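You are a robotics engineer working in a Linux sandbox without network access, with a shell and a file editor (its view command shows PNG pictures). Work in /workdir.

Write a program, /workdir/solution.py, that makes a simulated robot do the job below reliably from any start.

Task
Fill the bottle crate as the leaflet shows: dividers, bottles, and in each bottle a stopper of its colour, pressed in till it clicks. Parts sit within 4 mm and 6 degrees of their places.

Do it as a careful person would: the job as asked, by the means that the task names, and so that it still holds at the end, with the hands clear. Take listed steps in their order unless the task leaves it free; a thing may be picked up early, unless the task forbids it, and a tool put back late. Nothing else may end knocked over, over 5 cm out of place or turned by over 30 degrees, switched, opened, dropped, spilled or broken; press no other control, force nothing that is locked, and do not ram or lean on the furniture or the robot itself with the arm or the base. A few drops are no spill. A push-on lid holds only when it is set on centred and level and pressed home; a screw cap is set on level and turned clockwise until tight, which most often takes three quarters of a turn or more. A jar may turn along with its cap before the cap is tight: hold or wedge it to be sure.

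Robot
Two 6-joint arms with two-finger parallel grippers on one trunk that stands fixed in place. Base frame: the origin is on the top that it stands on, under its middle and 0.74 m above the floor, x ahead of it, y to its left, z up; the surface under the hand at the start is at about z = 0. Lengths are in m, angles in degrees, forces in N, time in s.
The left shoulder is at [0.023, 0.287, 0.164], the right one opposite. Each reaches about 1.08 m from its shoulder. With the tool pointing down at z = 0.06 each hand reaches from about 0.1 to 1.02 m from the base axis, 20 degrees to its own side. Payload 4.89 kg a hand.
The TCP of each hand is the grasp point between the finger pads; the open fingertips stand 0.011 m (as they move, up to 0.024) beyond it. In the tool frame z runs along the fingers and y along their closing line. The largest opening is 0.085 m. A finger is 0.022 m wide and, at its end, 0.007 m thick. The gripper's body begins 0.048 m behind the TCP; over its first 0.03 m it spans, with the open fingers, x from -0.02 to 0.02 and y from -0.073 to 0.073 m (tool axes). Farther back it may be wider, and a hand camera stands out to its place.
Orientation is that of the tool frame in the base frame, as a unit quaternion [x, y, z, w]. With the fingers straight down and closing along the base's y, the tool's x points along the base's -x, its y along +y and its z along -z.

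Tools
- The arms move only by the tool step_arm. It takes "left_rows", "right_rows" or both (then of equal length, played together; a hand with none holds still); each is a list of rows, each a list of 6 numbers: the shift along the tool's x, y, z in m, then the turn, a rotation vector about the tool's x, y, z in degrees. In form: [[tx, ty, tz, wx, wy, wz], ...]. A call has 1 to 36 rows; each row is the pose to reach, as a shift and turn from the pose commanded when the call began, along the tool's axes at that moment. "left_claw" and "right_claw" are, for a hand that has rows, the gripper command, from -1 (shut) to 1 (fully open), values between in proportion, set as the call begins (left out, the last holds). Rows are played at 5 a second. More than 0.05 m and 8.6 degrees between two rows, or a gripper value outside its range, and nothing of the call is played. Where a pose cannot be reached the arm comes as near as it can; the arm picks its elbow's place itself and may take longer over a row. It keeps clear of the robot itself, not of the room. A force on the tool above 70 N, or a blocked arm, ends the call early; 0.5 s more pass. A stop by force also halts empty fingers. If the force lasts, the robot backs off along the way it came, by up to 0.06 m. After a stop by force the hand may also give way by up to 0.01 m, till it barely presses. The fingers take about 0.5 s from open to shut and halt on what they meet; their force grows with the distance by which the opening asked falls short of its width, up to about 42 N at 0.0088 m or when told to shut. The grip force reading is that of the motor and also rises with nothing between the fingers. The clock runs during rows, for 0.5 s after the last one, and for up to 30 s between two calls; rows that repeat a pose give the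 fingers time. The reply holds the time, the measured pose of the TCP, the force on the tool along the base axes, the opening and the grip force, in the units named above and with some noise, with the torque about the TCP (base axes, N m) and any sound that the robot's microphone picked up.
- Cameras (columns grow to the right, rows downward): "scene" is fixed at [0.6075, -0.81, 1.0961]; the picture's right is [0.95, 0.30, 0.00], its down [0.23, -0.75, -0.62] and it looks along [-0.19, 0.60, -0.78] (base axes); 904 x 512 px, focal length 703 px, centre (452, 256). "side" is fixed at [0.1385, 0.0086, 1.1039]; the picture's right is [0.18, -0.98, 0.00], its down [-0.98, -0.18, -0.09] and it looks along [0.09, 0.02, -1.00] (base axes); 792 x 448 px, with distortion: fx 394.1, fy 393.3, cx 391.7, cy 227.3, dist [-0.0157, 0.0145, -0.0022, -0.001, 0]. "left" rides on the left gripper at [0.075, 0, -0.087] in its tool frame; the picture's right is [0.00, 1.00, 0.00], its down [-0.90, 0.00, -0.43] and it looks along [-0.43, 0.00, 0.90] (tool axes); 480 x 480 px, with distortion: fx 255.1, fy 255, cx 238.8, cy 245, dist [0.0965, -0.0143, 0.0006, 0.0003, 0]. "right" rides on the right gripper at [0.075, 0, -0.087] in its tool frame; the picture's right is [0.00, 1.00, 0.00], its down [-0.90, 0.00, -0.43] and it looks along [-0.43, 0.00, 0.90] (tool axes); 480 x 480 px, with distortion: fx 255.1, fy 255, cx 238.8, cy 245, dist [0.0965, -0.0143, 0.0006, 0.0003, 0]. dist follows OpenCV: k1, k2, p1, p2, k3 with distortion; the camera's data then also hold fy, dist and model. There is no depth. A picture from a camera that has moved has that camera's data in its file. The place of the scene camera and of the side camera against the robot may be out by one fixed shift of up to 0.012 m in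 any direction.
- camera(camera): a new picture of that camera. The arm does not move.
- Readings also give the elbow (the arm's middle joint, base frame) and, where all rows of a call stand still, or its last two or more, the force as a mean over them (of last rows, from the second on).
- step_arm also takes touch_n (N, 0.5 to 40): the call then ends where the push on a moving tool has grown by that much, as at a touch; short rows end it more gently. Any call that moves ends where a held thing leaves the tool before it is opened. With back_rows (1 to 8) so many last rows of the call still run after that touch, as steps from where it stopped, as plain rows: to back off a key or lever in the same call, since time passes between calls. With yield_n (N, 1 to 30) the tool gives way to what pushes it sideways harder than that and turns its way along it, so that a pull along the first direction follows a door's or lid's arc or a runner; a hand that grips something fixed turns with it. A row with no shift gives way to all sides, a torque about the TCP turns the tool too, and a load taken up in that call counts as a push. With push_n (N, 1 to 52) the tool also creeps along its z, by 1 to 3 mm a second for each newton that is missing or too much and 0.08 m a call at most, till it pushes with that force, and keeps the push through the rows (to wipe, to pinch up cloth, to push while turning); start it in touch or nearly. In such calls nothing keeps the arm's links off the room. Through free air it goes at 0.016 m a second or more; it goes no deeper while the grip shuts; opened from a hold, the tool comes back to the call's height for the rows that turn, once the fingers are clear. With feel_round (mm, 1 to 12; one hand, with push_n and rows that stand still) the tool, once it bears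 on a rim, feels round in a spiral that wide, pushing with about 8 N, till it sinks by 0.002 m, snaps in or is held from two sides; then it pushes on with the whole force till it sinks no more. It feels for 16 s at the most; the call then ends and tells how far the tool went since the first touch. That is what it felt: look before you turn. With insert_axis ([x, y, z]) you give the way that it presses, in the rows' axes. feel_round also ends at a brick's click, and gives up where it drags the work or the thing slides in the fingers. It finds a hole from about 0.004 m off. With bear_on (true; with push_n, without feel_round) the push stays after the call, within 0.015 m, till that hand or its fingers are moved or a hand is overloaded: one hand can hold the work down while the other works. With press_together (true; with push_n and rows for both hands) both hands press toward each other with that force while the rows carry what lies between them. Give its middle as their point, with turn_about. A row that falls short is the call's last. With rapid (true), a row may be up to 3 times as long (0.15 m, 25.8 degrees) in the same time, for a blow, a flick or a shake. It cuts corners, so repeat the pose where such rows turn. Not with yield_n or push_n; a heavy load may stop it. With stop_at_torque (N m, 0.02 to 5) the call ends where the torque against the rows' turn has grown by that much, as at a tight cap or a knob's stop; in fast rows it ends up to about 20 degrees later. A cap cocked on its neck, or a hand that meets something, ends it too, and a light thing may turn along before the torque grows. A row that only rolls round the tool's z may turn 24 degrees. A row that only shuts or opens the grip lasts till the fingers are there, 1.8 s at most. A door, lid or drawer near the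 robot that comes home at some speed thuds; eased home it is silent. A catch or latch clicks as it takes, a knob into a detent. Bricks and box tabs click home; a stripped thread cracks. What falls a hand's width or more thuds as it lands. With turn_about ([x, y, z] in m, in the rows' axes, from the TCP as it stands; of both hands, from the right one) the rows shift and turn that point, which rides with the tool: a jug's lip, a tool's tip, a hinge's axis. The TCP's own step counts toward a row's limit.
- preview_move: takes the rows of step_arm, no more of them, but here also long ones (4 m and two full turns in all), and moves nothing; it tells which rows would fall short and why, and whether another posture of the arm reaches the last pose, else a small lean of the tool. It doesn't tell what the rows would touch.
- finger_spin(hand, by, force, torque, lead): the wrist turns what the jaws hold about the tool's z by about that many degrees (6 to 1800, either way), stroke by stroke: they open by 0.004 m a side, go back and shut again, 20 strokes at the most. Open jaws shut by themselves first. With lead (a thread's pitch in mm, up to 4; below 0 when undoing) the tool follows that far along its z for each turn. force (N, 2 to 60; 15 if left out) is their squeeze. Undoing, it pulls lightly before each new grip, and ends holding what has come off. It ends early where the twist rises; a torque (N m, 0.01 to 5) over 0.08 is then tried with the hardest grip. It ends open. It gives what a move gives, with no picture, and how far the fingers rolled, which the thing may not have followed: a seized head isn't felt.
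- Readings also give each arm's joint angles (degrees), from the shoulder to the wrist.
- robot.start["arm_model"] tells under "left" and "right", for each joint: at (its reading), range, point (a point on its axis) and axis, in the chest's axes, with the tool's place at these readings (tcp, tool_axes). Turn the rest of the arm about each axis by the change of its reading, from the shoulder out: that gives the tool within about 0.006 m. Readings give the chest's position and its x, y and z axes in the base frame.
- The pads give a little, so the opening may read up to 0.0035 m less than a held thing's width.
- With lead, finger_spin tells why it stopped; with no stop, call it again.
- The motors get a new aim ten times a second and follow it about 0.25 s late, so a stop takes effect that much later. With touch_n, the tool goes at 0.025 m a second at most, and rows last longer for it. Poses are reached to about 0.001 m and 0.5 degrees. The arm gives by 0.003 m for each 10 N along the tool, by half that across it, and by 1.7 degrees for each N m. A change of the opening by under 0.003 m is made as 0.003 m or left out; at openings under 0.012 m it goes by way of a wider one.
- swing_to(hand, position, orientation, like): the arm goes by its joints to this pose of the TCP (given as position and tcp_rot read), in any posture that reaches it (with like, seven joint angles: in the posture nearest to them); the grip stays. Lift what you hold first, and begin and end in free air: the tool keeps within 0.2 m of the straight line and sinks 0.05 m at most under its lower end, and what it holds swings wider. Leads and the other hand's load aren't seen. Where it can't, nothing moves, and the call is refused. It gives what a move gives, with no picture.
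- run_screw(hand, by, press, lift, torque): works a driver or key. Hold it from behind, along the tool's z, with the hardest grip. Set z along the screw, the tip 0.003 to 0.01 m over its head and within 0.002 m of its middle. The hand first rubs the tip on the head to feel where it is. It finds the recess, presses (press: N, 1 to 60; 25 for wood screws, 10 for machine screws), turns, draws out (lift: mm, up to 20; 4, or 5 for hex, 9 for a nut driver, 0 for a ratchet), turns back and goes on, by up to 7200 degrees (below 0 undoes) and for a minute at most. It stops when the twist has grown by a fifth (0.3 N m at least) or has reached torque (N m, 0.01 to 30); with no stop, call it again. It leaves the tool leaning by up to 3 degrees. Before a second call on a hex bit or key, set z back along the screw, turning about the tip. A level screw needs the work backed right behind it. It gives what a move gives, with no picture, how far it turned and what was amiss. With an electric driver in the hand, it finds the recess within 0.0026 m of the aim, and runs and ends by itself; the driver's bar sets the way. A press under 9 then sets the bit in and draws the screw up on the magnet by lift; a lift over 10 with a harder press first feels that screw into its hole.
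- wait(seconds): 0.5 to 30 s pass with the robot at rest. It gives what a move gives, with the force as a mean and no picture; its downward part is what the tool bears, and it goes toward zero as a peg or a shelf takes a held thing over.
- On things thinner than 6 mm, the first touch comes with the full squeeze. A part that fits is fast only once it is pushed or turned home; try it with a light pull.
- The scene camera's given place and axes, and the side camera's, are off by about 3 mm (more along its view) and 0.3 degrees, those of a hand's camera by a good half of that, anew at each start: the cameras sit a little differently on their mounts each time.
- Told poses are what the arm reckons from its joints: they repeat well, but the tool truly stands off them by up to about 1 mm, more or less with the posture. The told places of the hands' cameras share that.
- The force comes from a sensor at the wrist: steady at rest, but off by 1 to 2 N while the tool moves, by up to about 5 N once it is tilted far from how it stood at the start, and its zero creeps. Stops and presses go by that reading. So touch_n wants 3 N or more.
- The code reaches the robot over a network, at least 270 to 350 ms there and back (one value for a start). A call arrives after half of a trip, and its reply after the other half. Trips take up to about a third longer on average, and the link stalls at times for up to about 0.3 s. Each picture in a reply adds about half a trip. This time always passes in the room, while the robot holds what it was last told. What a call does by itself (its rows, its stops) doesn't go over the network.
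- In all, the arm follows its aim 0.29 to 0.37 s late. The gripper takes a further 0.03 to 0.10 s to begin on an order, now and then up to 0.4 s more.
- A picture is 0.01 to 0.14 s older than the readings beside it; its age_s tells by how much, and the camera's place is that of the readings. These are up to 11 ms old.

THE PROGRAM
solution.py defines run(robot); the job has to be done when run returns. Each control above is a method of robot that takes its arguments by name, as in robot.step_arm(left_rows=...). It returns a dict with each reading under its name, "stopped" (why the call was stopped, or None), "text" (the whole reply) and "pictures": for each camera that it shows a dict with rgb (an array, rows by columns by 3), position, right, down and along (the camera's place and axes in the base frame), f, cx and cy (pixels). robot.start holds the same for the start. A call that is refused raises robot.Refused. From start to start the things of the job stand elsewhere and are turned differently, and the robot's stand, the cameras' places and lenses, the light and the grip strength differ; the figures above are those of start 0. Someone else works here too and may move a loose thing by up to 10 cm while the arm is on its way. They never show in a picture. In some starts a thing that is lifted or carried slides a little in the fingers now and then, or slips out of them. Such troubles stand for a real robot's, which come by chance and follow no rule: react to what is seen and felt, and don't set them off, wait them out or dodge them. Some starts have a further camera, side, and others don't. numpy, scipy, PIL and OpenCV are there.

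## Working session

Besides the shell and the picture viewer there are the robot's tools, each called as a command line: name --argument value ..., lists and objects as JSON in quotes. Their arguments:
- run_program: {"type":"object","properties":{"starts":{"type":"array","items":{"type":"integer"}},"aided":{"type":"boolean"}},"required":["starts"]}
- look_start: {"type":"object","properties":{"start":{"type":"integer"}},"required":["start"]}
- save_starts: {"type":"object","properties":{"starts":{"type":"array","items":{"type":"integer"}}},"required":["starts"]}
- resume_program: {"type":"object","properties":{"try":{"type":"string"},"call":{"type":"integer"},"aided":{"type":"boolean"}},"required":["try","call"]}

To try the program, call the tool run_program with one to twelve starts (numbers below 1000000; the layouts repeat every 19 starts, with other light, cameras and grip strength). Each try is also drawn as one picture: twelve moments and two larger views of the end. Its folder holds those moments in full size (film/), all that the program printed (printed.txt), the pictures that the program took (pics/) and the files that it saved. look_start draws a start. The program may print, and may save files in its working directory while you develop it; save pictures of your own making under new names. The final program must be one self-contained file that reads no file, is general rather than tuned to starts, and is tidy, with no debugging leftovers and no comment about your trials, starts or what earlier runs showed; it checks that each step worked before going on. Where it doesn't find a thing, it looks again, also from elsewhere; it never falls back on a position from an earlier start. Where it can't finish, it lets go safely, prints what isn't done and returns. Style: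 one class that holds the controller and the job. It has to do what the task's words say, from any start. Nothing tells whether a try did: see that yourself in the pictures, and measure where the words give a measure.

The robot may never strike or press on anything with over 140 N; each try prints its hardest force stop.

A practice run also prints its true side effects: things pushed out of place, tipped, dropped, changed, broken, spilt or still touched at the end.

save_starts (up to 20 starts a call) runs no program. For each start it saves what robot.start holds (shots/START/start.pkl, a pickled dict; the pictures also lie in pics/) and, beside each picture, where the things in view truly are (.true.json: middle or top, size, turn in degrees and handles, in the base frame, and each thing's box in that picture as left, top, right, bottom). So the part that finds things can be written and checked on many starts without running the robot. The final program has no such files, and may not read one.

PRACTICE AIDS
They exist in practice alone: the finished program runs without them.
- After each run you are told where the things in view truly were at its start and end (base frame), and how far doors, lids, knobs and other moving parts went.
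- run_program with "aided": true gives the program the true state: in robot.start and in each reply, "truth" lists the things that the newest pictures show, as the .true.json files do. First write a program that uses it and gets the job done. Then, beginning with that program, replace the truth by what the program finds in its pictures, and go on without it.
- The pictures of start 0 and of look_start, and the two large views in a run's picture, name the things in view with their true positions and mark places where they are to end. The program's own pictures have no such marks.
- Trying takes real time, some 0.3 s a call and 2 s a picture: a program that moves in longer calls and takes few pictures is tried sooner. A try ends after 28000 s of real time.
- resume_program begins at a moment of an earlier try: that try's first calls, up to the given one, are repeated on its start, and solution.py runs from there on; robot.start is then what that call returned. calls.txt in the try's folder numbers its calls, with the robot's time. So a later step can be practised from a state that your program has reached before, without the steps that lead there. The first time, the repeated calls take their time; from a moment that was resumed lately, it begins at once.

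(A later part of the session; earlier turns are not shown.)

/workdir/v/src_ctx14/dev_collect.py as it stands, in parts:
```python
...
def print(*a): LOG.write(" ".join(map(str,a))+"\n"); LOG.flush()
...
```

```bash
cd /workdir; d=$(ls -d runs/*_start118 | tail -1); grep -E "TRUE|push_n|n20|CRASH|Error|Refused" $d/log.txt | cut -c1-260
```

```text
    #3 t771.9 l n20 {'touch_n': 4} [0.3394, -0.1218, 0.2083] e [-0.3, -0.3, -18.5, -0.1, 0.1, 0.2] F [1.2, -0.5, 1.2] T [0.1, 0.16, 0.0] w 0.0 stopped in row 16 (left) TOUCH's line, as far along as the tool got
    #4 t774.8 l n10 {'push_n': 12, 'yield_n': 1.5} [0.3403, -0.1219, 0.2078] e [-0.2, -0.9, 0.5, 0.2, 0.1, 0.0] F [0.7, 1.1, 11.9] T [0.13, 0.05, 0.0] w 0.0 
    #5 t777.8 l n10 {'push_n': 12, 'yield_n': 1.5} [0.34, -0.1216, 0.2077] e [-0.4, -0.5, 0.6, 0.2, 0.1, -0.1] F [0.8, 1.0, 11.8] T [0.14, 0.05, 0.0] w 0.0 
    #6 t780.7 l n10 {'push_n': 12, 'yield_n': 1.5} [0.3397, -0.1216, 0.2075] e [-0.3, -0.2, 0.8, 0.2, 0.1, -0.1] F [0.6, 1.0, 11.9] T [0.14, 0.01, 0.0] w 0.0 
TRUE after [('bottle', [0.338, -0.123, 0.083], 0), ('stopper', [0.338, -0.122, 0.161], 0), ('crate', [0.308, -0.06, 0.035], 0)]
TRUE cocked 24 [('bottle', [0.338, -0.123, 0.083], 0), ('stopper', [0.34, -0.118, 0.165], 32), ('crate', [0.308, -0.06, 0.035], 0)]
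    #26 t813.1 r n20 {'touch_n': 4} [0.3364, -0.1229, 0.2089] e [0.0, -0.4, -19.1, 0.1, -0.2, -0.2] F [0.1, -0.3, -0.2] T [0.03, 0.04, -0.04] w 0.0 stopped in row 16 (right) TOUCH's line, as far along as the tool got
    #27 t816.1 r n10 {'push_n': 12, 'yield_n': 1.5} [0.3363, -0.123, 0.2079] e [-0.0, -0.1, 1.0, -0.3, 0.0, 0.0] F [0.4, -0.4, 12.4] T [0.0, 0.0, -0.03] w 0.0 
    #28 t819.1 r n10 {'push_n': 12, 'yield_n': 1.5} [0.3362, -0.123, 0.2079] e [0.0, -0.2, 1.0, -0.3, 0.0, 0.0] F [0.8, -0.1, 12.6] T [0.01, -0.01, -0.04] w 0.0 
    #29 t822.0 r n10 {'push_n': 12, 'yield_n': 1.5} [0.3362, -0.1231, 0.2079] e [-0.1, -0.3, 1.0, -0.3, 0.0, 0.0] F [0.8, -0.3, 12.2] T [0.01, 0.0, -0.03] w 0.0 
TRUE after [('bottle', [0.338, -0.122, 0.083], 0), ('stopper', [0.34, -0.119, 0.165], 28), ('crate', [0.308, -0.06, 0.035], 0)]
    #36 t832.8 r n20 {'touch_n': 4} [0.3363, -0.1228, 0.2083] e [-0.2, -0.4, -18.5, -0.1, 0.2, 0.3] F [-0.3, 0.1, 0.4] T [-0.02, -0.02, -0.04] w 0.0 stopped in row 16 (right) TOUCH's line, as far along as the tool got
    #37 t835.8 r n10 {'push_n': 12, 'yield_n': 1.5} [0.3364, -0.1228, 0.208] e [0.0, 0.1, 0.3, -0.3, 0.2, -0.0] F [-0.5, -1.1, 12.0] T [0.07, -0.05, -0.05] w 0.0 
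    #38 t838.8 r n10 {'push_n': 12, 'yield_n': 1.5} [0.3364, -0.1228, 0.208] e [0.0, 0.1, 0.3, -0.3, 0.2, -0.0] F [-0.5, -1.1, 12.0] T [0.07, -0.04, -0.03] w 0.0 
    #39 t841.7 r n10 {'push_n': 12, 'yield_n': 1.5} [0.3365, -0.1228, 0.208] e [0.1, 0.2, 0.3, -0.3, 0.2, -0.0] F [-0.3, -1.1, 11.9] T [0.07, -0.03, -0.04] w 0.0 
TRUE after [('bottle', [0.338, -0.122, 0.083], 0), ('stopper', [0.34, -0.119, 0.165], 28), ('crate', [0.308, -0.06, 0.035], 0)]
    #49 t857.6 l n20 {'touch_n': 4} [0.3366, -0.1229, 0.208] e [0.2, 0.1, -18.2, 0.1, 0.2, 0.2] F [0.2, -0.5, 1.4] T [0.1, 0.0, 0.01] w 0.0 stopped in row 16 (left) TOUCH's line, as far along as the tool got
    #50 t860.6 l n10 {'push_n': 12, 'yield_n': 1.5} [0.3366, -0.1234, 0.2078] e [0.5, -0.1, 0.2, 0.3, 0.0, 0.0] F [0.3, 0.5, 11.5] T [0.17, -0.02, 0.01] w 0.0 
    #51 t863.5 l n10 {'push_n': 12, 'yield_n': 1.5} [0.337, -0.1235, 0.2079] e [0.5, -0.6, 0.1, 0.2, 0.1, 0.0] F [-0.5, 0.3, 11.2] T [0.18, 0.03, 0.01] w 0.0 
    #52 t866.5 l n10 {'push_n': 12, 'yield_n': 1.5} [0.3367, -0.1232, 0.2078] e [0.3, -0.2, 0.2, 0.4, 0.2, 0.0] F [0.4, -0.9, 12.9] T [0.1, 0.04, 0.0] w 0.0 
TRUE after [('bottle', [0.338, -0.123, 0.083], 0), ('stopper', [0.34, -0.119, 0.165], 28), ('crate', [0.308, -0.06, 0.035], 0)]
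    #59 t876.9 l n20 {'touch_n': 4} [0.3366, -0.123, 0.2083] e [-0.1, 0.1, -18.5, 0.2, -0.2, -0.1] F [-0.1, -1.2, 0.8] T [0.18, -0.03, 0.0] w 0.0 stopped in row 16 (left) TOUCH's line, as far along as the tool got
    #60 t879.9 l n10 {'push_n': 12, 'yield_n': 1.5} [0.3371, -0.1234, 0.2077] e [0.3, -0.5, 0.6, 0.3, 0.2, -0.0] F [-1.6, -1.0, 13.9] T [0.14, -0.03, 0.0] w 0.0 
    #61 t882.8 l n10 {'push_n': 12, 'yield_n': 1.5} [0.3367, -0.1235, 0.2077] e [0.5, -0.2, 0.6, 0.3, 0.1, -0.0] F [0.2, -0.5, 11.4] T [0.14, -0.04, -0.01] w 0.0 
    #62 t885.8 l n10 {'push_n': 12, 'yield_n': 1.5} [0.3367, -0.1235, 0.2077] e [0.5, -0.2, 0.6, 0.3, 0.1, -0.0] F [0.2, -0.7, 11.3] T [0.14, -0.04, -0.01] w 0.0 
TRUE after [('bottle', [0.339, -0.123, 0.083], 0), ('stopper', [0.34, -0.119, 0.165], 30), ('crate', [0.308, -0.06, 0.035], 0)]
    #72 t902.1 r n20 {'touch_n': 4} [0.3362, -0.1228, 0.2085] e [0.4, -0.7, -18.7, 0.1, 0.1, -0.0] F [-0.2, 0.7, -0.4] T [-0.09, -0.01, -0.04] w 0.0 stopped in row 16 (right) TOUCH's line, as far along as the tool got
    #73 t905.1 r n10 {'push_n': 12, 'yield_n': 1.5} [0.3361, -0.1227, 0.208] e [0.1, -0.1, 0.5, -0.2, 0.1, 0.1] F [0.1, 0.4, 11.3] T [-0.05, -0.12, -0.04] w 0.0 
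    #74 t908.0 r n10 {'push_n': 12, 'yield_n': 1.5} [0.3361, -0.1227, 0.208] e [0.1, -0.1, 0.5, -0.2, 0.1, 0.1] F [0.2, 0.8, 12.0] T [-0.1, -0.09, -0.04] w 0.0 
    #75 t911.0 r n10 {'push_n': 12, 'yield_n': 1.5} [0.336, -0.1228, 0.208] e [-0.0, -0.2, 0.5, -0.2, 0.1, 0.1] F [0.0, 0.4, 12.1] T [-0.06, -0.11, -0.04] w 0.0 
TRUE after [('bottle', [0.338, -0.123, 0.083], 0), ('stopper', [0.34, -0.119, 0.165], 25), ('crate', [0.308, -0.06, 0.035], 0)]
    #85 t927.4 l n20 {'touch_n': 4} [0.3392, -0.1245, 0.2078] e [-1.0, -0.3, -18.0, 0.1, 0.3, 0.0] F [0.5, -0.8, 1.6] T [0.15, 0.08, 0.02] w 0.0 stopped in row 16 (left) TOUCH's line, as far along as the tool got
    #86 t930.3 l n10 {'push_n': 12, 'yield_n': 1.5} [0.3389, -0.1247, 0.2075] e [0.4, 0.1, 0.3, 0.1, 0.0, 0.0] F [0.4, 0.6, 12.1] T [0.17, 0.18, 0.01] w 0.0 
    #87 t933.3 l n10 {'push_n': 12, 'yield_n': 1.5} [0.3389, -0.1248, 0.2075] e [0.4, -0.0, 0.3, 0.1, 0.0, 0.0] F [0.3, 0.3, 11.6] T [0.16, 0.17, 0.02] w 0.0 
    #88 t936.2 l n10 {'push_n': 12, 'yield_n': 1.5} [0.3388, -0.1246, 0.2074] e [0.4, 0.2, 0.4, 0.2, -0.3, 0.0] F [0.2, -1.5, 14.0] T [0.14, 0.12, 0.02] w 0.0 
TRUE after [('bottle', [0.339, -0.123, 0.083], 0), ('stopper', [0.34, -0.119, 0.165], 25), ('crate', [0.308, -0.06, 0.035], 0)]
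    #95 t947.0 l n20 {'touch_n': 4} [0.3362, -0.122, 0.2079] e [-0.1, 0.3, -18.1, 0.1, -0.1, -0.0] F [0.2, -0.5, 1.6] T [0.11, 0.03, 0.01] w 0.0 stopped in row 16 (left) TOUCH's line, as far along as the tool got
    #96 t949.9 l n10 {'push_n': 12, 'yield_n': 1.5} [0.3368, -0.1226, 0.2076] e [0.2, -0.8, 0.3, 0.2, 0.1, -0.0] F [-0.6, 0.1, 11.2] T [0.18, 0.02, 0.01] w 0.0 
    #97 t952.9 l n10 {'push_n': 12, 'yield_n': 1.5} [0.3363, -0.1224, 0.2075] e [0.3, -0.3, 0.4, 0.4, 0.1, -0.0] F [-0.1, 0.4, 13.1] T [0.11, -0.05, 0.01] w 0.0 
    #98 t955.8 l n10 {'push_n': 12, 'yield_n': 1.5} [0.3367, -0.1226, 0.2075] e [0.3, -0.7, 0.4, 0.4, 0.2, -0.0] F [-0.9, 0.8, 13.5] T [0.1, -0.01, 0.0] w 0.0 
TRUE after [('bottle', [0.339, -0.123, 0.083], 0), ('stopper', [0.34, -0.119, 0.165], 24), ('crate', [0.308, -0.06, 0.035], 0)]
```

```bash
cd /workdir; python3 - <<'E'
import re,glob
for r in ('045_start86','049_start103','049_start89'):
    L=open(f'runs/{r}/log.txt').read().split('\n')
    for i,l in enumerate(L):
        if l=='  press':
            m=[x for x in L[i+1:i+5] if 'touch_n' in x]
            z=m and float(re.search(r'\[[-\d.]+, [-\d.]+, ([-\d.]+)\]',m[0]).group(1))
            if z and z>.205 and 'measure' in L[i-1]:
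                print('==',r)
                j=max(k for k in range(i) if L[k].startswith('  pick'))
                for x in L[j:i]:
                    if not x.startswith('    #') or 'touch' in x or 'picture' in x: print(x[:175])
# distribution of tilt errors in the fingers
import collections
C=collections.Counter()
for f in sorted(glob.glob('runs/0[3-5]*/log.txt')):
    for l in open(f):
        m=re.search(r'measure_load stopper.*tilt ([\d.]+)/(\d+)',l)
        if m: C[int(abs(float(m[1])-float(m[2]))//4*4)]+=1
print(sorted(C.items()))
E
grep -n "def resting_poses" -A22 src/*.py | cut -d- -f3- | cut -c1-130
```

```text
== 045_start86
  pick right stopper [0.618, -0.678] lean 47 cost 1.65
    #322 picture 52 right
  measure stopper#1079 True share 0.82 moved [0.4, 2.1, 0.0] err [-0.3, 3.6, -1.5] tilt 62.0/90
    #324 t685.4 r n8 {'touch_n': 5} [0.6205, -0.6443, 0.028] e [0.2, -0.5, 0.5, -0.1, 0.0, -0.0] F [2.4, -0.9, 0.7] T [0.23, 0.26, -0.26] w 0.0461 
  insert
    #329 picture 53 right
  measure bottle#5 True share 0.82 moved [0.4, -0.8, 0.0] err [0.2, -0.0, -0.0] tilt 0.0/0
  measure_load stopper [0.55, 0.63, 0.62, 0.72] change [-4.8, 0.1, -16.6, -0.0, 4.5, -0.0] err [-0.0, -1.8, -14.1] tilt 4.4/28
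  insert
    #332 picture 54 right
  measure bottle#5 True share 0.79 moved [0.3, -0.1, 0.0] err [0.5, -0.1, -0.0] tilt 0.0/0
  measure_load stopper [0.72, 0.56, 0.7, 0.68] change [-0.0, -0.0, -0.1, -0.0, 0.0, 0.0] err [-0.3, -1.0, -14.4] tilt 0.3/24
    #334 t704.2 r n17 {'touch_n': 4} [0.3308, -0.1754, 0.205] e [0.2, 0.8, 0.2, 0.0, 0.2, 0.2] F [0.4, 1.0, -0.4] T [-0.16, 0.1, 0.07] w 0.0299 
    #335 t705.3 r n1 {'touch_n': 5} [0.3305, -0.1754, 0.204] e [0.4, 0.6, 0.3, 0.0, 0.2, 0.2] F [0.0, 0.8, 0.1] T [-0.16, 0.03, 0.06] w 0.0299 
    #336 t708.6 r n11 {'touch_n': 5} [0.3311, -0.1752, 0.1967] e [1.0, 1.1, -2.4, 0.0, 0.2, 0.2] F [-0.4, 0.7, 0.5] T [-0.15, 0.01, 0.05] w 0.0299 stopped in row 11 (right) TO
    #339 picture 55 right
  measure stopper#1079 True share 0.57 moved [-6.7, 4.0, 0.0] err [-4.2, 0.9, -6.0] tilt 0.0/26
== 049_start103
  pick right stopper [0.308, 0.243] lean 47 cost 1.70
    #418 picture 65 right
  measure stopper#1218 True share 0.83 moved [-0.6, -0.4, 0.0] err [6.4, 1.4, -1.5] tilt 62.0/90
    #420 t992.1 r n8 {'touch_n': 5} [0.339, 0.2424, 0.0284] e [0.3, -0.9, -0.2, -0.1, -0.0, 0.1] F [-1.2, -1.2, 0.8] T [0.13, -0.22, -0.12] w 0.0464 
  insert
    #425 picture 66 right
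  measure bottle#0 True share 0.84 moved [0.0, 1.0, 0.0] err [1.8, 1.8, -0.0] tilt 0.0/0
  measure_load stopper [0.41, 0.58, 0.61, 0.68] change [-4.4, 0.4, -16.1, 0.1, 4.1, 0.0] err [2.4, 0.8, -10.9] tilt 3.9/28
  insert
    #428 picture 67 right
  measure bottle#0 True share 0.82 moved [-0.0, -0.1, 0.0] err [1.7, 1.7, -0.0] tilt 0.0/0
  measure_load stopper [0.72, 0.8, 0.81, 0.8] change [-2.1, 0.1, -3.3, 0.0, 1.8, -0.0] err [1.2, 1.1, -14.1] tilt 1.6/24
    #430 t1012.2 r n17 {'touch_n': 4} [0.3264, -0.0084, 0.2085] e [-0.1, -0.4, -0.9, -0.1, 0.2, 0.1] F [-0.3, 0.6, -0.3] T [-0.1, -0.07, 0.01] w 0.0296 
    #431 t1013.5 r n1 {'touch_n': 5} [0.3262, -0.0082, 0.2073] e [-0.4, -0.4, -0.8, -0.1, 0.2, 0.1] F [-0.7, 0.8, -0.3] T [-0.13, -0.13, 0.02] w 0.0296 
    #432 t1016.9 r n11 {'touch_n': 5} [0.3263, -0.0079, 0.1993] e [0.1, -0.7, -2.7, -0.3, 0.2, 0.2] F [-0.7, 0.0, 0.2] T [-0.11, -0.11, 0.02] w 0.0296 stopped in row 11 (right
    #435 picture 68 right
  measure stopper#1218 True share 0.69 moved [3.2, -7.9, 0.0] err [2.0, -3.2, -6.0] tilt 0.0/29
== 049_start89
  pick right stopper [0.538, -0.487] lean 47 cost 1.69
    #272 picture 42 right
  measure stopper#763 True share 0.83 moved [-1.3, 1.5, 0.0] err [-3.5, -3.6, -1.5] tilt 62.0/90
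    #274 t639.0 r n8 {'touch_n': 5} [0.5146, -0.5093, 0.0284] e [0.6, 0.1, -0.5, 0.1, -0.0, -0.0] F [-0.4, -1.9, 1.4] T [0.16, 0.13, 0.2] w 0.0463 
  insert
    #279 picture 43 right
  measure bottle#22 True share 0.72 moved [-0.7, -0.6, 0.0] err [0.7, -1.3, -0.0] tilt 0.0/0
  measure_load stopper [0.5, 0.61, 0.61, 0.52] change [-1.3, 0.2, -4.8, 0.1, 2.0, -0.0] err [2.4, -3.6, -0.6] tilt 2.2/28
    #281 t657.1 r n17 {'touch_n': 4} [0.3943, 0.053, 0.1988] e [2.8, -1.6, -5.0, 0.1, 0.1, 0.2] F [1.0, -0.7, 0.0] T [0.05, 0.08, -0.01] w 0.03 stopped in row 14 (right) TOUCH
    #283 t661.1 r n14 {'touch_n': 4} [0.3907, 0.0541, 0.2004] e [2.1, 0.4, -6.9, -0.3, -0.1, 0.1] F [0.5, -1.0, -0.1] T [0.06, 0.05, 0.01] w 0.03 stopped in row 10 (right) TOU
    #285 t665.9 r n14 {'touch_n': 4} [0.3941, 0.0511, 0.1973] e [1.7, -0.1, -3.8, 0.2, 0.2, 0.2] F [1.0, -0.8, 0.4] T [0.05, 0.05, 0.0] w 0.03 stopped in row 14 (right) TOUCH'
    #287 t670.1 r n15 {'touch_n': 4} [0.3908, 0.052, 0.2003] e [1.7, -0.3, -6.9, -0.1, -0.0, -0.4] F [0.6, -1.1, 0.1] T [0.1, 0.05, 0.01] w 0.03 stopped in row 11 (right) TOUC
    #289 t674.5 r n14 {'touch_n': 4} [0.3939, 0.0542, 0.199] e [1.7, -0.1, -5.6, 0.2, 0.2, 0.2] F [-0.2, -1.4, 0.1] T [0.12, 0.01, 0.04] w 0.0295 stopped in row 12 (right) TOU
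    #291 t678.5 r n14 {'touch_n': 4} [0.39, 0.0561, 0.2007] e [2.2, -0.4, -7.2, -0.1, -0.4, 0.1] F [0.9, -1.0, 0.2] T [0.08, 0.09, -0.01] w 0.0295 stopped in row 10 (right) TO
    #293 t683.8 r n15 {'touch_n': 4} [0.3948, 0.0493, 0.1933] e [0.3, 0.5, -0.1, 0.2, 0.2, 0.2] F [0.7, -0.6, -0.2] T [0.06, 0.03, 0.0] w 0.0295 
    #294 t685.0 r n1 {'touch_n': 5} [0.3949, 0.0493, 0.1929] e [0.5, 0.5, -0.6, 0.2, 0.2, 0.2] F [1.4, -0.8, 1.6] T [0.05, 0.06, -0.02] w 0.0295 
    #295 t686.6 r n11 {'touch_n': 5} [0.3955, 0.0498, 0.1926] e [3.4, -0.3, -9.9, 0.2, 0.3, 0.2] F [1.4, -0.7, 0.4] T [0.01, 0.01, -0.03] w 0.0295 stopped in row 4 (right) TOU
    #298 picture 44 right
  measure stopper#763 True share 0.51 moved [2.1, -3.5, 0.0] err [0.8, -2.8, -6.0] tilt 0.0/21
[(0, 209), (20, 3), (24, 2)]
src/30_find.py:41:    def resting_poses(self, kind, ground=0.0):
        """The ways in which a thing rests by itself on a level top, the usual one first."""
        if kind == "stopper":
            rests = (0, 0), (0.015, 90), (0.03, 180), (0.0065, self.STOPPER_LYING_TILT)
            return [self.pose((0, 0, ground + height), 0, tilt) for height, tilt in rests]
        if kind == "divider":
            on_end = self.pose((-self.DIVIDER[2] / 2, 0, ground + self.DIVIDER[0] / 2), 0, 90)
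            flat = self.pose((0, 0, ground + 0.003), 0, 90) @ self.pose(yaw=90)
            return [self.pose((0, 0, self.RACK_FLOOR)), flat, on_end]
        lying = self.pose((0, 0, ground + 0.025), 0, 90)
        return [self.pose((0, 0, ground)), lying][:1 + (kind == "bottle")]

    def ground_under(self, points):
        """The height of the level top that lies under each point: the table's or a wooden thing's."""
        heights = np.zeros(np.shape(points)[:-1])
        for thing in self.known("block") + self.known("rack") + self.known("crate"):
            size = getattr(self, thing.kind.upper())
            own = self.apply(np.linalg.inv(thing.pose), points)
            heights = np.where(np.all(np.abs(own[..., :2]) < size[:2] / 2, axis=-1), size[2], heights)
        return heights

    # ------------------------------------------------------------------ finding things by their outlines
```

```bash
cd /workdir; cat data.py | head -60; cat t_load2.py | head -50; sed -n '/def clues/,/def orient/p' src/30_find.py | head -70; ls runs/*/shots.pkl | wc -l; ls runs/*/shots.pkl | cut -c6-8 | uniq -c | tr '\n' ' '
```

```text
import pickle,glob,re,numpy as np,cv2
def runs():
    out={}
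    for f in sorted(glob.glob('runs/00[57]_start*/shots.pkl')):
        out[int(re.search(r'start(\d+)',f).group(1))]=f
    return dict(sorted(out.items()))
def load(s): return pickle.load(open(runs()[s],'rb'))
def alltruth(d):
    T={}
    for r in [d['start']]+d['shots']:
        for t in r['truth']:
            if not any(u['name']==t['name'] and np.linalg.norm(np.subtract(u['centre'],t['centre']))<.01 for u in T.values()): T[len(T)]=t
    return list(T.values())
def bgr(p): return np.ascontiguousarray(p['rgb'][...,::-1])
from types import SimpleNamespace
def filler(d,cls=None):
    import core
    c=(cls or core.CrateFiller)(SimpleNamespace(start=d['start']))
    for h in c.HANDS:
        v=c.view_from(h,c.joints(h),c.measured(h)); v.rgb=d['start']['pictures'][h]['rgb']; c.calibrate(v)
    return c
def mkview(c,sh):
    c.state=sh['state']; h=sh['hand']; p=sh['pic']
    v=c.view_from(h,c.joints(h),c.lens_pose(p)@np.linalg.inv(c.told_mount[h])); v.rgb=p['rgb']; return v
PAL={'table':(50,50,70),'divider':(0,110,255),'wood':(255,120,0),'paper':(150,150,150),'red':(0,0,255),'green':(0,220,0),'cream':(255,255,255)}
def classimg(v):
    im=np.zeros(v.rgb.shape,np.float32)
    for k,col in PAL.items():
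        m=v.maps[k][...,None]; im=im*(1-m)+m*np.array(col)
    im[~v.free]*=0.3
    return np.uint8(im)
def compare(c,T):
    """matches things with truth: returns list of (name, err mm, tilt pair), missing, ghosts"""
    out=[];miss=[];used=[]
    for t in T:
        w=t['name'].split(); kind=w[-1]; col=w[0] if kind in('bottle','stopper') else None
        C=[x for x in c.known(kind,col) if x not in used]
        d=[np.array(t['centre'])-c.apply(x.pose,[0,0,t['size'][2]/2]) for x in C]
        n=[np.linalg.norm(v) for v in d]
        if C and min(n)<(0.08 if kind=='leaflet' else 0.03):
            i=int(np.argmin(n)); x=C[i]; used.append(x)
            out.append((kind,col,np.round(-d[i]*1e3,1),round(float((c.yaw_of(x.pose)-t['yaw']+90)%180-90),1),int(round(c.tilt_of(x.pose))),t['tilt'],x))
        else: miss.append((t['name'],t['centre'][:2]))
    return out,miss,[(x.kind,x.colour,np.round(x.pose[:2,3],2).tolist(),int(c.tilt_of(x.pose))) for x in c.things if x not in used]
def overlay(c,v,things=None):
    im=np.ascontiguousarray(np.uint8(255*(v.rgb[...,::-1]/255)**0.8))
    for x in things or c.things:
        for sh in c.shapes_of([x]):
            if np.max((sh-v.lens[:3,3])@v.lens[:3,2])>0:
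                cv2.polylines(im,[cv2.convexHull(np.int32(np.clip(c.project(v,sh),-3000,3000)*16))],True,(255,255,0) if x.kind!='stopper' else (255,0,255),1,cv2.LINE_AA,4)
    return im
def job(path):
    """full-job recording with pictures attached"""
    d=pickle.load(open(path+'/shots.pkl','rb')); files=[f for f in sorted(glob.glob(path+'/pics/*.png')) if not f.split('/')[-1].startswith('000')]
    for sh,f in zip(d['shots'],files): sh['pic']['rgb']=cv2.imread(f)[...,::-1].copy(); sh['file']=f
    return d
def restore(c,sh):
    """puts the recorded map into a filler; returns the view"""
    c.things=[]
    for kind,col,P,serial in sh['things']: x=c.new_thing(kind,col); x.pose=P.copy(); x.serial=serial; c.things.append(x)
from data import *; from t_fit import truth_of; import sys,glob
np.set_printoptions(suppress=True,linewidth=200,precision=1)
rows=[]
for r in sys.argv[2:]:
    d=job(r); c=filler(d); last=None
    for k,sh in enumerate(d['shots']):
        if sh['caller'][-2]=='insert' and sh['tag'].startswith(sys.argv[1]) and last=='pick' and sh['truth']:
            v=restore(c,sh); L=c.held[v.hand]; b=L.grip.copy()
            try: e0,t=truth_of(c,sh,L.thing)
            except Exception: continue
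            log=[]; fit=type(c).fit
            def spy(view,thing,*a):
                s=fit(c,view,thing,*a); e,_=truth_of(c,sh,thing); log.append(f"{s:.2f} dz{e[2]:.1f} t{c.tilt_of(thing.pose):.0f}"); return s
            c.fit=spy
            c.measure_load(v.hand,v); e,t=truth_of(c,sh,L.thing)
            dt=c.tilt_of(L.thing.pose)-t['tilt']; rows.append([*e0,*e,dt])
            if abs(dt)>2.5 or np.abs(e).max()>3 or np.abs(e0).max()>3.5: print(r[5:],k,'lean %.0f'%(180-c.tilt_of(v.tool)),log,'before',e0,'after',e,'tilt %.1f'%c.tilt_of(L.thing.pose),t['tilt'])
        last=sh['caller'][-2]
print(sys.argv[1],len(rows),'rms before/after/tilt',np.sqrt(np.mean(np.square(rows),0)))
    def clues(self, view, thing):
        """What a view says for each of a thing's materials, pixel by pixel, from -1 to 1.

        Pixels that the robot or another known thing accounts for say nothing. For a thing that has
        fallen they say a little against it, as it may just as well be in front. Pale materials may pass
        for one another, but a fallen stopper has to be told from the wood that it may lie on.
        """
        others = [t for t in self.things if t is not thing
                  and (t.kind != "stopper" or thing.kind == "stopper" or t.packed or t in self.loads())]
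        covered = np.uint8(self.paint(view, self.shapes_of(others)))
        covered = view.free & cv2.dilate(covered, np.ones((3, 3))).astype(bool)
        open_view = view.free & view.over_table & ~covered
        pale = self.PALE - {"wood"} if thing.fallen and thing.kind == "stopper" else self.PALE
        votes = []
        for _, material in self.pieces_of(thing.kind, thing.colour):
            alike = [t for t in others if t.kind == "leaflet" or any(
                {m, material} <= pale or m == material for _, m in self.pieces_of(t.kind, t.colour))]
            claimed = cv2.dilate(np.uint8(self.paint(view, self.shapes_of(alike))), np.ones((5, 5)))
            own = view.maps[material] * (view.free & (claimed == 0))
            own *= view.over_table | (material not in self.PALE)
            doubt = 0.25 * thing.fallen * covered * (1 - view.maps[material])
            votes.append(np.float32(own - view.maps["table"] * open_view - doubt))
        return SimpleNamespace(view=view, votes=votes, covered=covered,
                               known=open_view | (np.abs(votes[0]) > 0.5 - 0.3 * thing.fallen))

    def outlines(self, view, thing, poses):
        """For each pose: a window of the picture, and the number of the piece seen at each of its pixels."""
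        pieces = [corners @ poses[:, :3, :3].transpose(0, 2, 1) + poses[:, None, :3, 3]
                  for corners, _ in self.pieces_of(thing.kind, thing.colour)]
        eye, size = view.lens[:3, 3], np.array(view.free.shape[::-1])
        orders = np.argsort([-np.linalg.norm(piece.mean(axis=1) - eye, axis=1) for piece in pieces], axis=0)
        pixels = [self.project(view, piece) for piece in pieces]
        lows = np.clip(np.min([p.min(axis=1) for p in pixels], axis=0) - 7, 0, size - 1).astype(int)
        highs = np.clip(np.max([p.max(axis=1) for p in pixels], axis=0) + 8, 1, size).astype(int)
        for index, (low, high) in enumerate(zip(lows, highs)):
            labels = np.zeros((high - low)[::-1], np.uint8)
            for piece in orders[:, index]:
                self.fill(labels, pixels[piece][index] - low, int(piece) + 1)
            yield (slice(low[1], high[1]), slice(low[0], high[0])), labels

    def support(self, thing, poses, clues):
        """The sum of the votes within a thing's outline, for each pose."""
        return np.sum([[sum(np.einsum("ij,ij->", votes[window], labels == piece)
                            for piece, votes in enumerate(clue.votes, 1))
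                        for window, labels in self.outlines(clue.view, thing, poses)]
                       for clue in clues], axis=0)

    def judge(self, thing, clue):
        """How well a thing shows at its pose, and whether that is enough to believe in it."""
        view, main = clue.view, self.shapes_of([thing])[0]
        window, labels = next(self.outlines(view, thing, thing.pose[None]))
        area = cv2.contourArea(cv2.convexHull(np.float32(np.clip(self.project(view, main), -3000, 3000))))
        known, votes = clue.known[window], clue.votes[0][window]
        seen = min(np.sum(self.paint(view, [main])[window] & known) / (area + 9), 1)
        gap = cv2.distanceTransform(np.uint8(labels == 0), cv2.DIST_L2, 3)
        band = (gap > 2.5) & (gap < 7) & (known | clue.covered[window])
        inside, outside, spill = (np.sum(values[part]) / (np.sum(part) + 1) for values, part in (
            (votes, (labels == 1) & known), (votes - 0.5 * (clue.covered[window] & (votes < 0.5)), band),
            (votes > 0.5, band)))
        least, most = {"leaflet": (0.15, 1), "stopper": (0.8, 0.12)}.get(thing.kind, (0.55, 0.3))
        fits = inside > 0.5 and outside < -0.35 and spill < most
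        return SimpleNamespace(
            inside=inside, enough=seen > min(least, 0.4), fits=fits, sure=fits and seen > least,
            quality=seen ** 2 * inside * -outside / np.linalg.norm(main.mean(axis=0) - view.lens[:3, 3]))

    def guesses(self, thing, view, pixel):
        """For each way in which a thing may rest, random poses in which it would cover a pixel."""
        corners = self.pieces_of(thing.kind, thing.colour)[0][0]
        eye, ray = view.lens[:3, 3], view.lens[:3, :3] @ self.rays[view.hand][pixel[::-1]]
        upward = ray / min(ray[2], -0.1)
156
      3 005      10 007       4 010       4 011       6 012       2 013       6 014       3 015       8 016       6 017       8 018      10 023       1 024       2 025       2 026      10 027       4 028       3 029      10 030       6 039       8 040       4 041       5 042       4 043       3 044       6 045       3 046       4 049       3 052       6 053       1 060       1 061 
```

```bash
cd /workdir && ls && ls v && wc -l src/*.py v/final_c.py && diff -r src v/src_ctx14 | head -200
```

```text
__pycache__
anaprobe.py
base.py
cam.py
core.py
core_old.py
data.py
e1.py
e2.py
e3.py
e4.py
e5.py
e6.py
fake.py
fk
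flatall
gen.py
lay.py
layouts
log.txt
loud.py
mk
mont.py
pics
replay.py
runs
scene.py
seg
short
shots
solution.py
solution_fk.py
src
start0
story
sub.py
sumup
t_abs.py
t_askew.py
t_cls.py
t_col.py
t_dbg.py
t_div.py
t_feat.py
t_feat2.py
t_find.py
t_fit.py
t_flat.py
t_flat2.py
t_flat3.py
t_flat4.py
t_gap.py
t_ghost.py
t_gone.py
t_in.py
t_in2.py
t_leaf.py
t_load.py
t_load2.py
t_mask.py
t_meas.py
t_meas2.py
t_noway.py
t_one.py
t_pad.py
t_pad2.py
t_path.py
t_plot.py
t_pocket.py
t_prof.py
t_r1.py
t_r2.py
t_r3.py
t_r4.py
t_reach.py
t_rect.py
t_rel.py
t_s3.py
t_sh.py
t_share.py
t_side.py
t_slide.py
t_st.py
t_surveys.py
t_tip.py
t_tr.py
t_view.py
t_wall.py
t_wall2.py
v
a.png
a.txt
b.png
b.txt
c0.png
c1.png
c10.png
c11.png
c12.png
c13.png
c14.png
c15.png
c16.png
c17.png
c18.png
c19.png
c2.png
c20.png
c21.png
c22.png
c3.png
c4.png
c5.png
c6.png
c7.png
c8.png
c9.png
col.pkl
f0_0.png
f0_1.png
f0_10.png
f0_11.png
f0_12.png
f0_13.png
f0_14.png
f0_15.png
f0_16.png
f0_17.png
f0_18.png
f0_19.png
f0_2.png
f0_20.png
f0_21.png
f0_22.png
f0_3.png
f0_4.png
f0_5.png
f0_6.png
f0_7.png
f0_8.png
f0_9.png
f1.pkl
f13_0.png
f13_1.png
f13_10.png
f13_11.png
f13_12.png
f13_13.png
f13_14.png
f13_15.png
f13_16.png
f13_17.png
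f13_18.png
f13_19.png
f13_2.png
f13_20.png
f13_21.png
f13_3.png
f13_4.png
f13_5.png
f13_6.png
f13_7.png
f13_8.png
f13_9.png
f14_0.png
f14_1.png
f14_10.png
f14_11.png
f14_12.png
f14_13.png
f14_14.png
f14_15.png
f14_16.png
f14_17.png
f14_18.png
f14_19.png
f14_2.png
f14_20.png
f14_3.png
f14_4.png
f14_5.png
f14_6.png
f14_7.png
f14_8.png
f14_9.png
f17_0.png
f17_1.png
f17_10.png
f17_11.png
f17_12.png
f17_13.png
f17_14.png
f17_15.png
f17_16.png
f17_17.png
f17_18.png
f17_19.png
f17_2.png
f17_20.png
f17_21.png
f17_22.png
f17_3.png
f17_4.png
f17_5.png
f17_6.png
f17_7.png
f17_8.png
f17_9.png
f18_0.png
f18_1.png
f18_10.png
f18_11.png
f18_12.png
f18_13.png
f18_14.png
f18_15.png
f18_16.png
f18_17.png
f18_18.png
f18_19.png
f18_2.png
f18_20.png
f18_21.png
f18_22.png
f18_3.png
f18_4.png
f18_5.png
f18_6.png
f18_7.png
f18_8.png
f18_9.png
f1_0.png
f1_1.png
f1_10.png
f1_11.png
f1_12.png
f1_13.png
f1_14.png
f1_15.png
f1_16.png
f1_17.png
f1_18.png
f1_19.png
f1_2.png
f1_20.png
f1_21.png
f1_22.png
f1_3.png
f1_4.png
f1_5.png
f1_6.png
f1_7.png
f1_8.png
f1_9.png
f2.pkl
f2_0.png
f2_1.png
f2_10.png
f2_11.png
f2_12.png
f2_13.png
f2_14.png
f2_15.png
f2_16.png
f2_17.png
f2_18.png
f2_19.png
f2_2.png
f2_20.png
f2_21.png
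f2_3.png
f2_4.png
f2_5.png
f2_6.png
f2_7.png
f2_8.png
f2_9.png
f3_0.png
f3_1.png
f3_10.png
f3_11.png
f3_12.png
f3_13.png
f3_14.png
f3_15.png
f3_16.png
f3_17.png
f3_18.png
f3_19.png
f3_2.png
f3_20.png
f3_21.png
f3_3.png
f3_4.png
f3_5.png
f3_6.png
f3_7.png
f3_8.png
f3_9.png
f4_0.png
f4_1.png
f4_10.png
f4_11.png
f4_12.png
f4_13.png
f4_14.png
f4_15.png
f4_16.png
f4_17.png
f4_18.png
f4_19.png
f4_2.png
f4_20.png
f4_21.png
f4_3.png
f4_4.png
f4_5.png
f4_6.png
f4_7.png
f4_8.png
f4_9.png
f5_0.png
f5_1.png
f5_10.png
f5_11.png
f5_12.png
f5_13.png
f5_14.png
f5_15.png
f5_16.png
f5_17.png
f5_18.png
f5_19.png
f5_2.png
f5_20.png
f5_21.png
f5_3.png
f5_4.png
f5_5.png
f5_6.png
f5_7.png
f5_8.png
f5_9.png
f7_0.png
f7_1.png
f7_10.png
f7_11.png
f7_12.png
f7_13.png
f7_14.png
f7_15.png
f7_16.png
f7_17.png
f7_18.png
f7_19.png
f7_2.png
f7_20.png
f7_21.png
f7_22.png
f7_3.png
f7_4.png
f7_5.png
f7_6.png
f7_7.png
f7_8.png
f7_9.png
f8_0.png
f8_1.png
f8_10.png
f8_11.png
f8_12.png
f8_13.png
f8_14.png
f8_15.png
f8_16.png
f8_17.png
f8_18.png
f8_19.png
f8_2.png
f8_20.png
f8_21.png
f8_22.png
f8_3.png
f8_4.png
f8_5.png
f8_6.png
f8_7.png
f8_8.png
f8_9.png
f9_0.png
f9_1.png
f9_10.png
f9_11.png
f9_12.png
f9_13.png
f9_14.png
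f9_15.png
f9_16.png
f9_17.png
f9_18.png
f9_19.png
f9_2.png
f9_20.png
f9_21.png
f9_3.png
f9_4.png
f9_5.png
f9_6.png
f9_7.png
f9_8.png
f9_9.png
fake0.txt
fake1.txt
fake10.txt
fake100.txt
fake101.txt
fake102.txt
fake103.txt
fake104.txt
fake105.txt
fake106.txt
fake107.txt
fake108.txt
fake109.txt
fake11.txt
fake110.txt
fake111.txt
fake112.txt
fake113.txt
fake114.txt
fake115.txt
fake116.txt
fake117.txt
fake118.txt
fake119.txt
fake12.txt
fake120.txt
fake121.txt
fake122.txt
fake123.txt
fake124.txt
fake125.txt
fake126.txt
fake127.txt
fake128.txt
fake129.txt
fake13.txt
fake130.txt
fake131.txt
fake132.txt
fake133.txt
fake134.txt
fake135.txt
fake136.txt
fake137.txt
fake138.txt
fake139.txt
fake14.txt
fake15.txt
fake16.txt
fake17.txt
fake18.txt
fake2.txt
fake3.txt
fake4.txt
fake5.txt
fake6.txt
fake7.txt
fake8.txt
fake9.txt
final_a.py
final_b.py
final_c.py
m.png
m2.png
m_010_start4_bottle_held.png
m_010_start4_bottle_pick.png
m_010_start4_lip.png
m_010_start9_bottle_held.png
m_010_start9_bottle_pick.png
m_010_start9_lip.png
o.txt
src_ctx10
src_ctx11
src_ctx12
src_ctx13
src_ctx13b
src_ctx14
src_ctx6
src_ctx7
src_ctx8
src_ctx9
surv_new.txt
surv_old.txt
   167 src/00_head.py
   473 src/10_arm.py
    98 src/20_view.py
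    37 src/25_colour.py
   339 src/30_find.py
   204 src/35_fit.py
   162 src/40_survey.py
   603 src/50_job.py
     4 src/90_run.py
    28 src/dev_armprobe.py
    36 src/dev_cock_tail.py
    57 src/dev_collect.py
    53 src/dev_common.py
    42 src/dev_div_only.py
    18 src/dev_drag_tail.py
    18 src/dev_drop_tail.py
    17 src/dev_dropdiv_tail.py
    10 src/dev_ext_only.py
    28 src/dev_flip_tail.py
    15 src/dev_housing_only.py
    11 src/dev_lean_tail.py
    17 src/dev_onwood_tail.py
    23 src/dev_probe.py
    31 src/dev_pull_tail.py
    34 src/dev_real_only.py
    30 src/dev_selfprobe.py
    27 src/dev_shoulderprobe.py
    11 src/dev_stuck_tail.py
    12 src/dev_tilt_tail.py
    87 src/dev_truth.py
    39 src/dev_truth_only.py
  2061 v/final_c.py
  4792 total
diff -r src/10_arm.py v/src_ctx14/10_arm.py
377c377
<             raise RuntimeError(f"the {hand} arm did not get where it was sent ({stopped or 'fell short'})")
---
>             raise RuntimeError(f"the {hand} arm did not get where it was sent: {stopped}")
395,398c395
<         """A path that takes the other arm clear of these postures, or None.
< 
<         The first posture is the present one. It needs no more room if the other arm stays where it is.
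<         """
---
>         """A path that takes the other arm clear of these postures, or None."""
406c403
<             return gaps(posture) >= np.minimum(alone, 0.001)
---
>             return np.all(gaps(posture) >= np.minimum(alone, 0.001))
415c412
<                 if lacks[index] < lack and lets_pass(postures[index]).all():
---
>                 if lacks[index] < lack and lets_pass(postures[index]):
419c416
<         return [now] if lets_pass(now)[1:].all() else None
---
>         return [now] if lets_pass(now) else None
diff -r src/40_survey.py v/src_ctx14/40_survey.py
10c10
<                                straightened=False, slot_trust=0 if fallen else self.PLAIN_SLOT)
---
>                                slot_trust=0 if fallen else self.PLAIN_SLOT)
diff -r src/50_job.py v/src_ctx14/50_job.py
479,503c479
<     def go_over(self, part, point, yaws, opening, around):
<         """Takes a hand over a point of a packed part, with the fingers straight down. Returns that option."""
<         ignore = [part, around]
<         tracks = np.array([[self.raised(self.tool_pose(point, yaw), height) for height in (0.05, 0.025, 0)]
<                            for yaw in yaws])
<         scene = dict(opening=max(opening, 0.02), ignore=ignore)
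<         option = self.go_to_best([self.option(hand, track, cost, opening, ignore) for hand in self.HANDS
<                                   for track, cost in zip(tracks, self.rate(hand, tracks, **scene))])
<         if option is None:
<             raise RuntimeError(f"no free way down to the {part.kind}")
<         return option
< 
<     def straighten(self, stopper, target):
<         """Rights a stopper that is cocked in its bottle: the fingers shut on its head twice, crosswise."""
<         stopper.pose, yaws, opening = target.pose, range(0, 360, 15), 0.06
<         head = self.apply(target.pose, (0, 0, 0.016 + self.fingertip(0.03)))
<         for _ in range(2):
<             option = self.go_over(stopper, head, yaws, opening, target.base)
<             if self.feel(option.hand, self.allowing_for_lag(option.hand, option.track[-1]), 0.004, 4) < 0.005:
<                 self.set_fingers(option.hand, 0)
<                 self.set_fingers(option.hand, opening)
<             self.move(option.hand, option.track[0])
<             yaws = [self.yaw_of(option.track[0]) + turn for turn in (-90, 90)]
< 
<     def press_home(self, part, seat):
---
>     def press_home(self, part):
505c481
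<         flush, and a stopper harder and harder until it clicks. One that stands too high is righted first."""
---
>         flush, and a stopper harder and harder until it clicks."""
509c485
<         stopper = part.kind == "stopper"
---
>         stopper, ignore = part.kind == "stopper", [part, self.crate()]
511c487,493
<         option = self.go_over(part, above, range(0, 360, 15), 0, self.crate())
---
>         tracks = np.array([[self.raised(self.tool_pose(above, yaw), height) for height in (0.05, 0.025, 0)]
>                            for yaw in range(0, 360, 15)])
>         options = [self.option(hand, track, cost, 0, ignore) for hand in self.HANDS
>                    for track, cost in zip(tracks, self.rate(hand, tracks, opening=0.02, ignore=ignore))]
>         option = self.go_to_best(options)
>         if option is None:
>             raise RuntimeError(f"no free way to press the {part.kind}")
513,514c495
<         proud = self.feel(hand, self.raised(option.track[-1], -0.008), 0.003, 4) - 0.008
<         if proud < -0.006:
---
>         if self.feel(hand, self.raised(option.track[-1], -0.008), 0.003, 4) < 0.002:
516,519d496
<         part.straightened = stopper and proud > 0.006 and not part.straightened
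<         if part.straightened:
<             self.move(hand, option.track[0])
<             return self.straighten(part, self.target_for(seat))
564c541
<             self.press_home(part, seat)
---
>             self.press_home(part)
Only in src: dev_cock_tail.py
```

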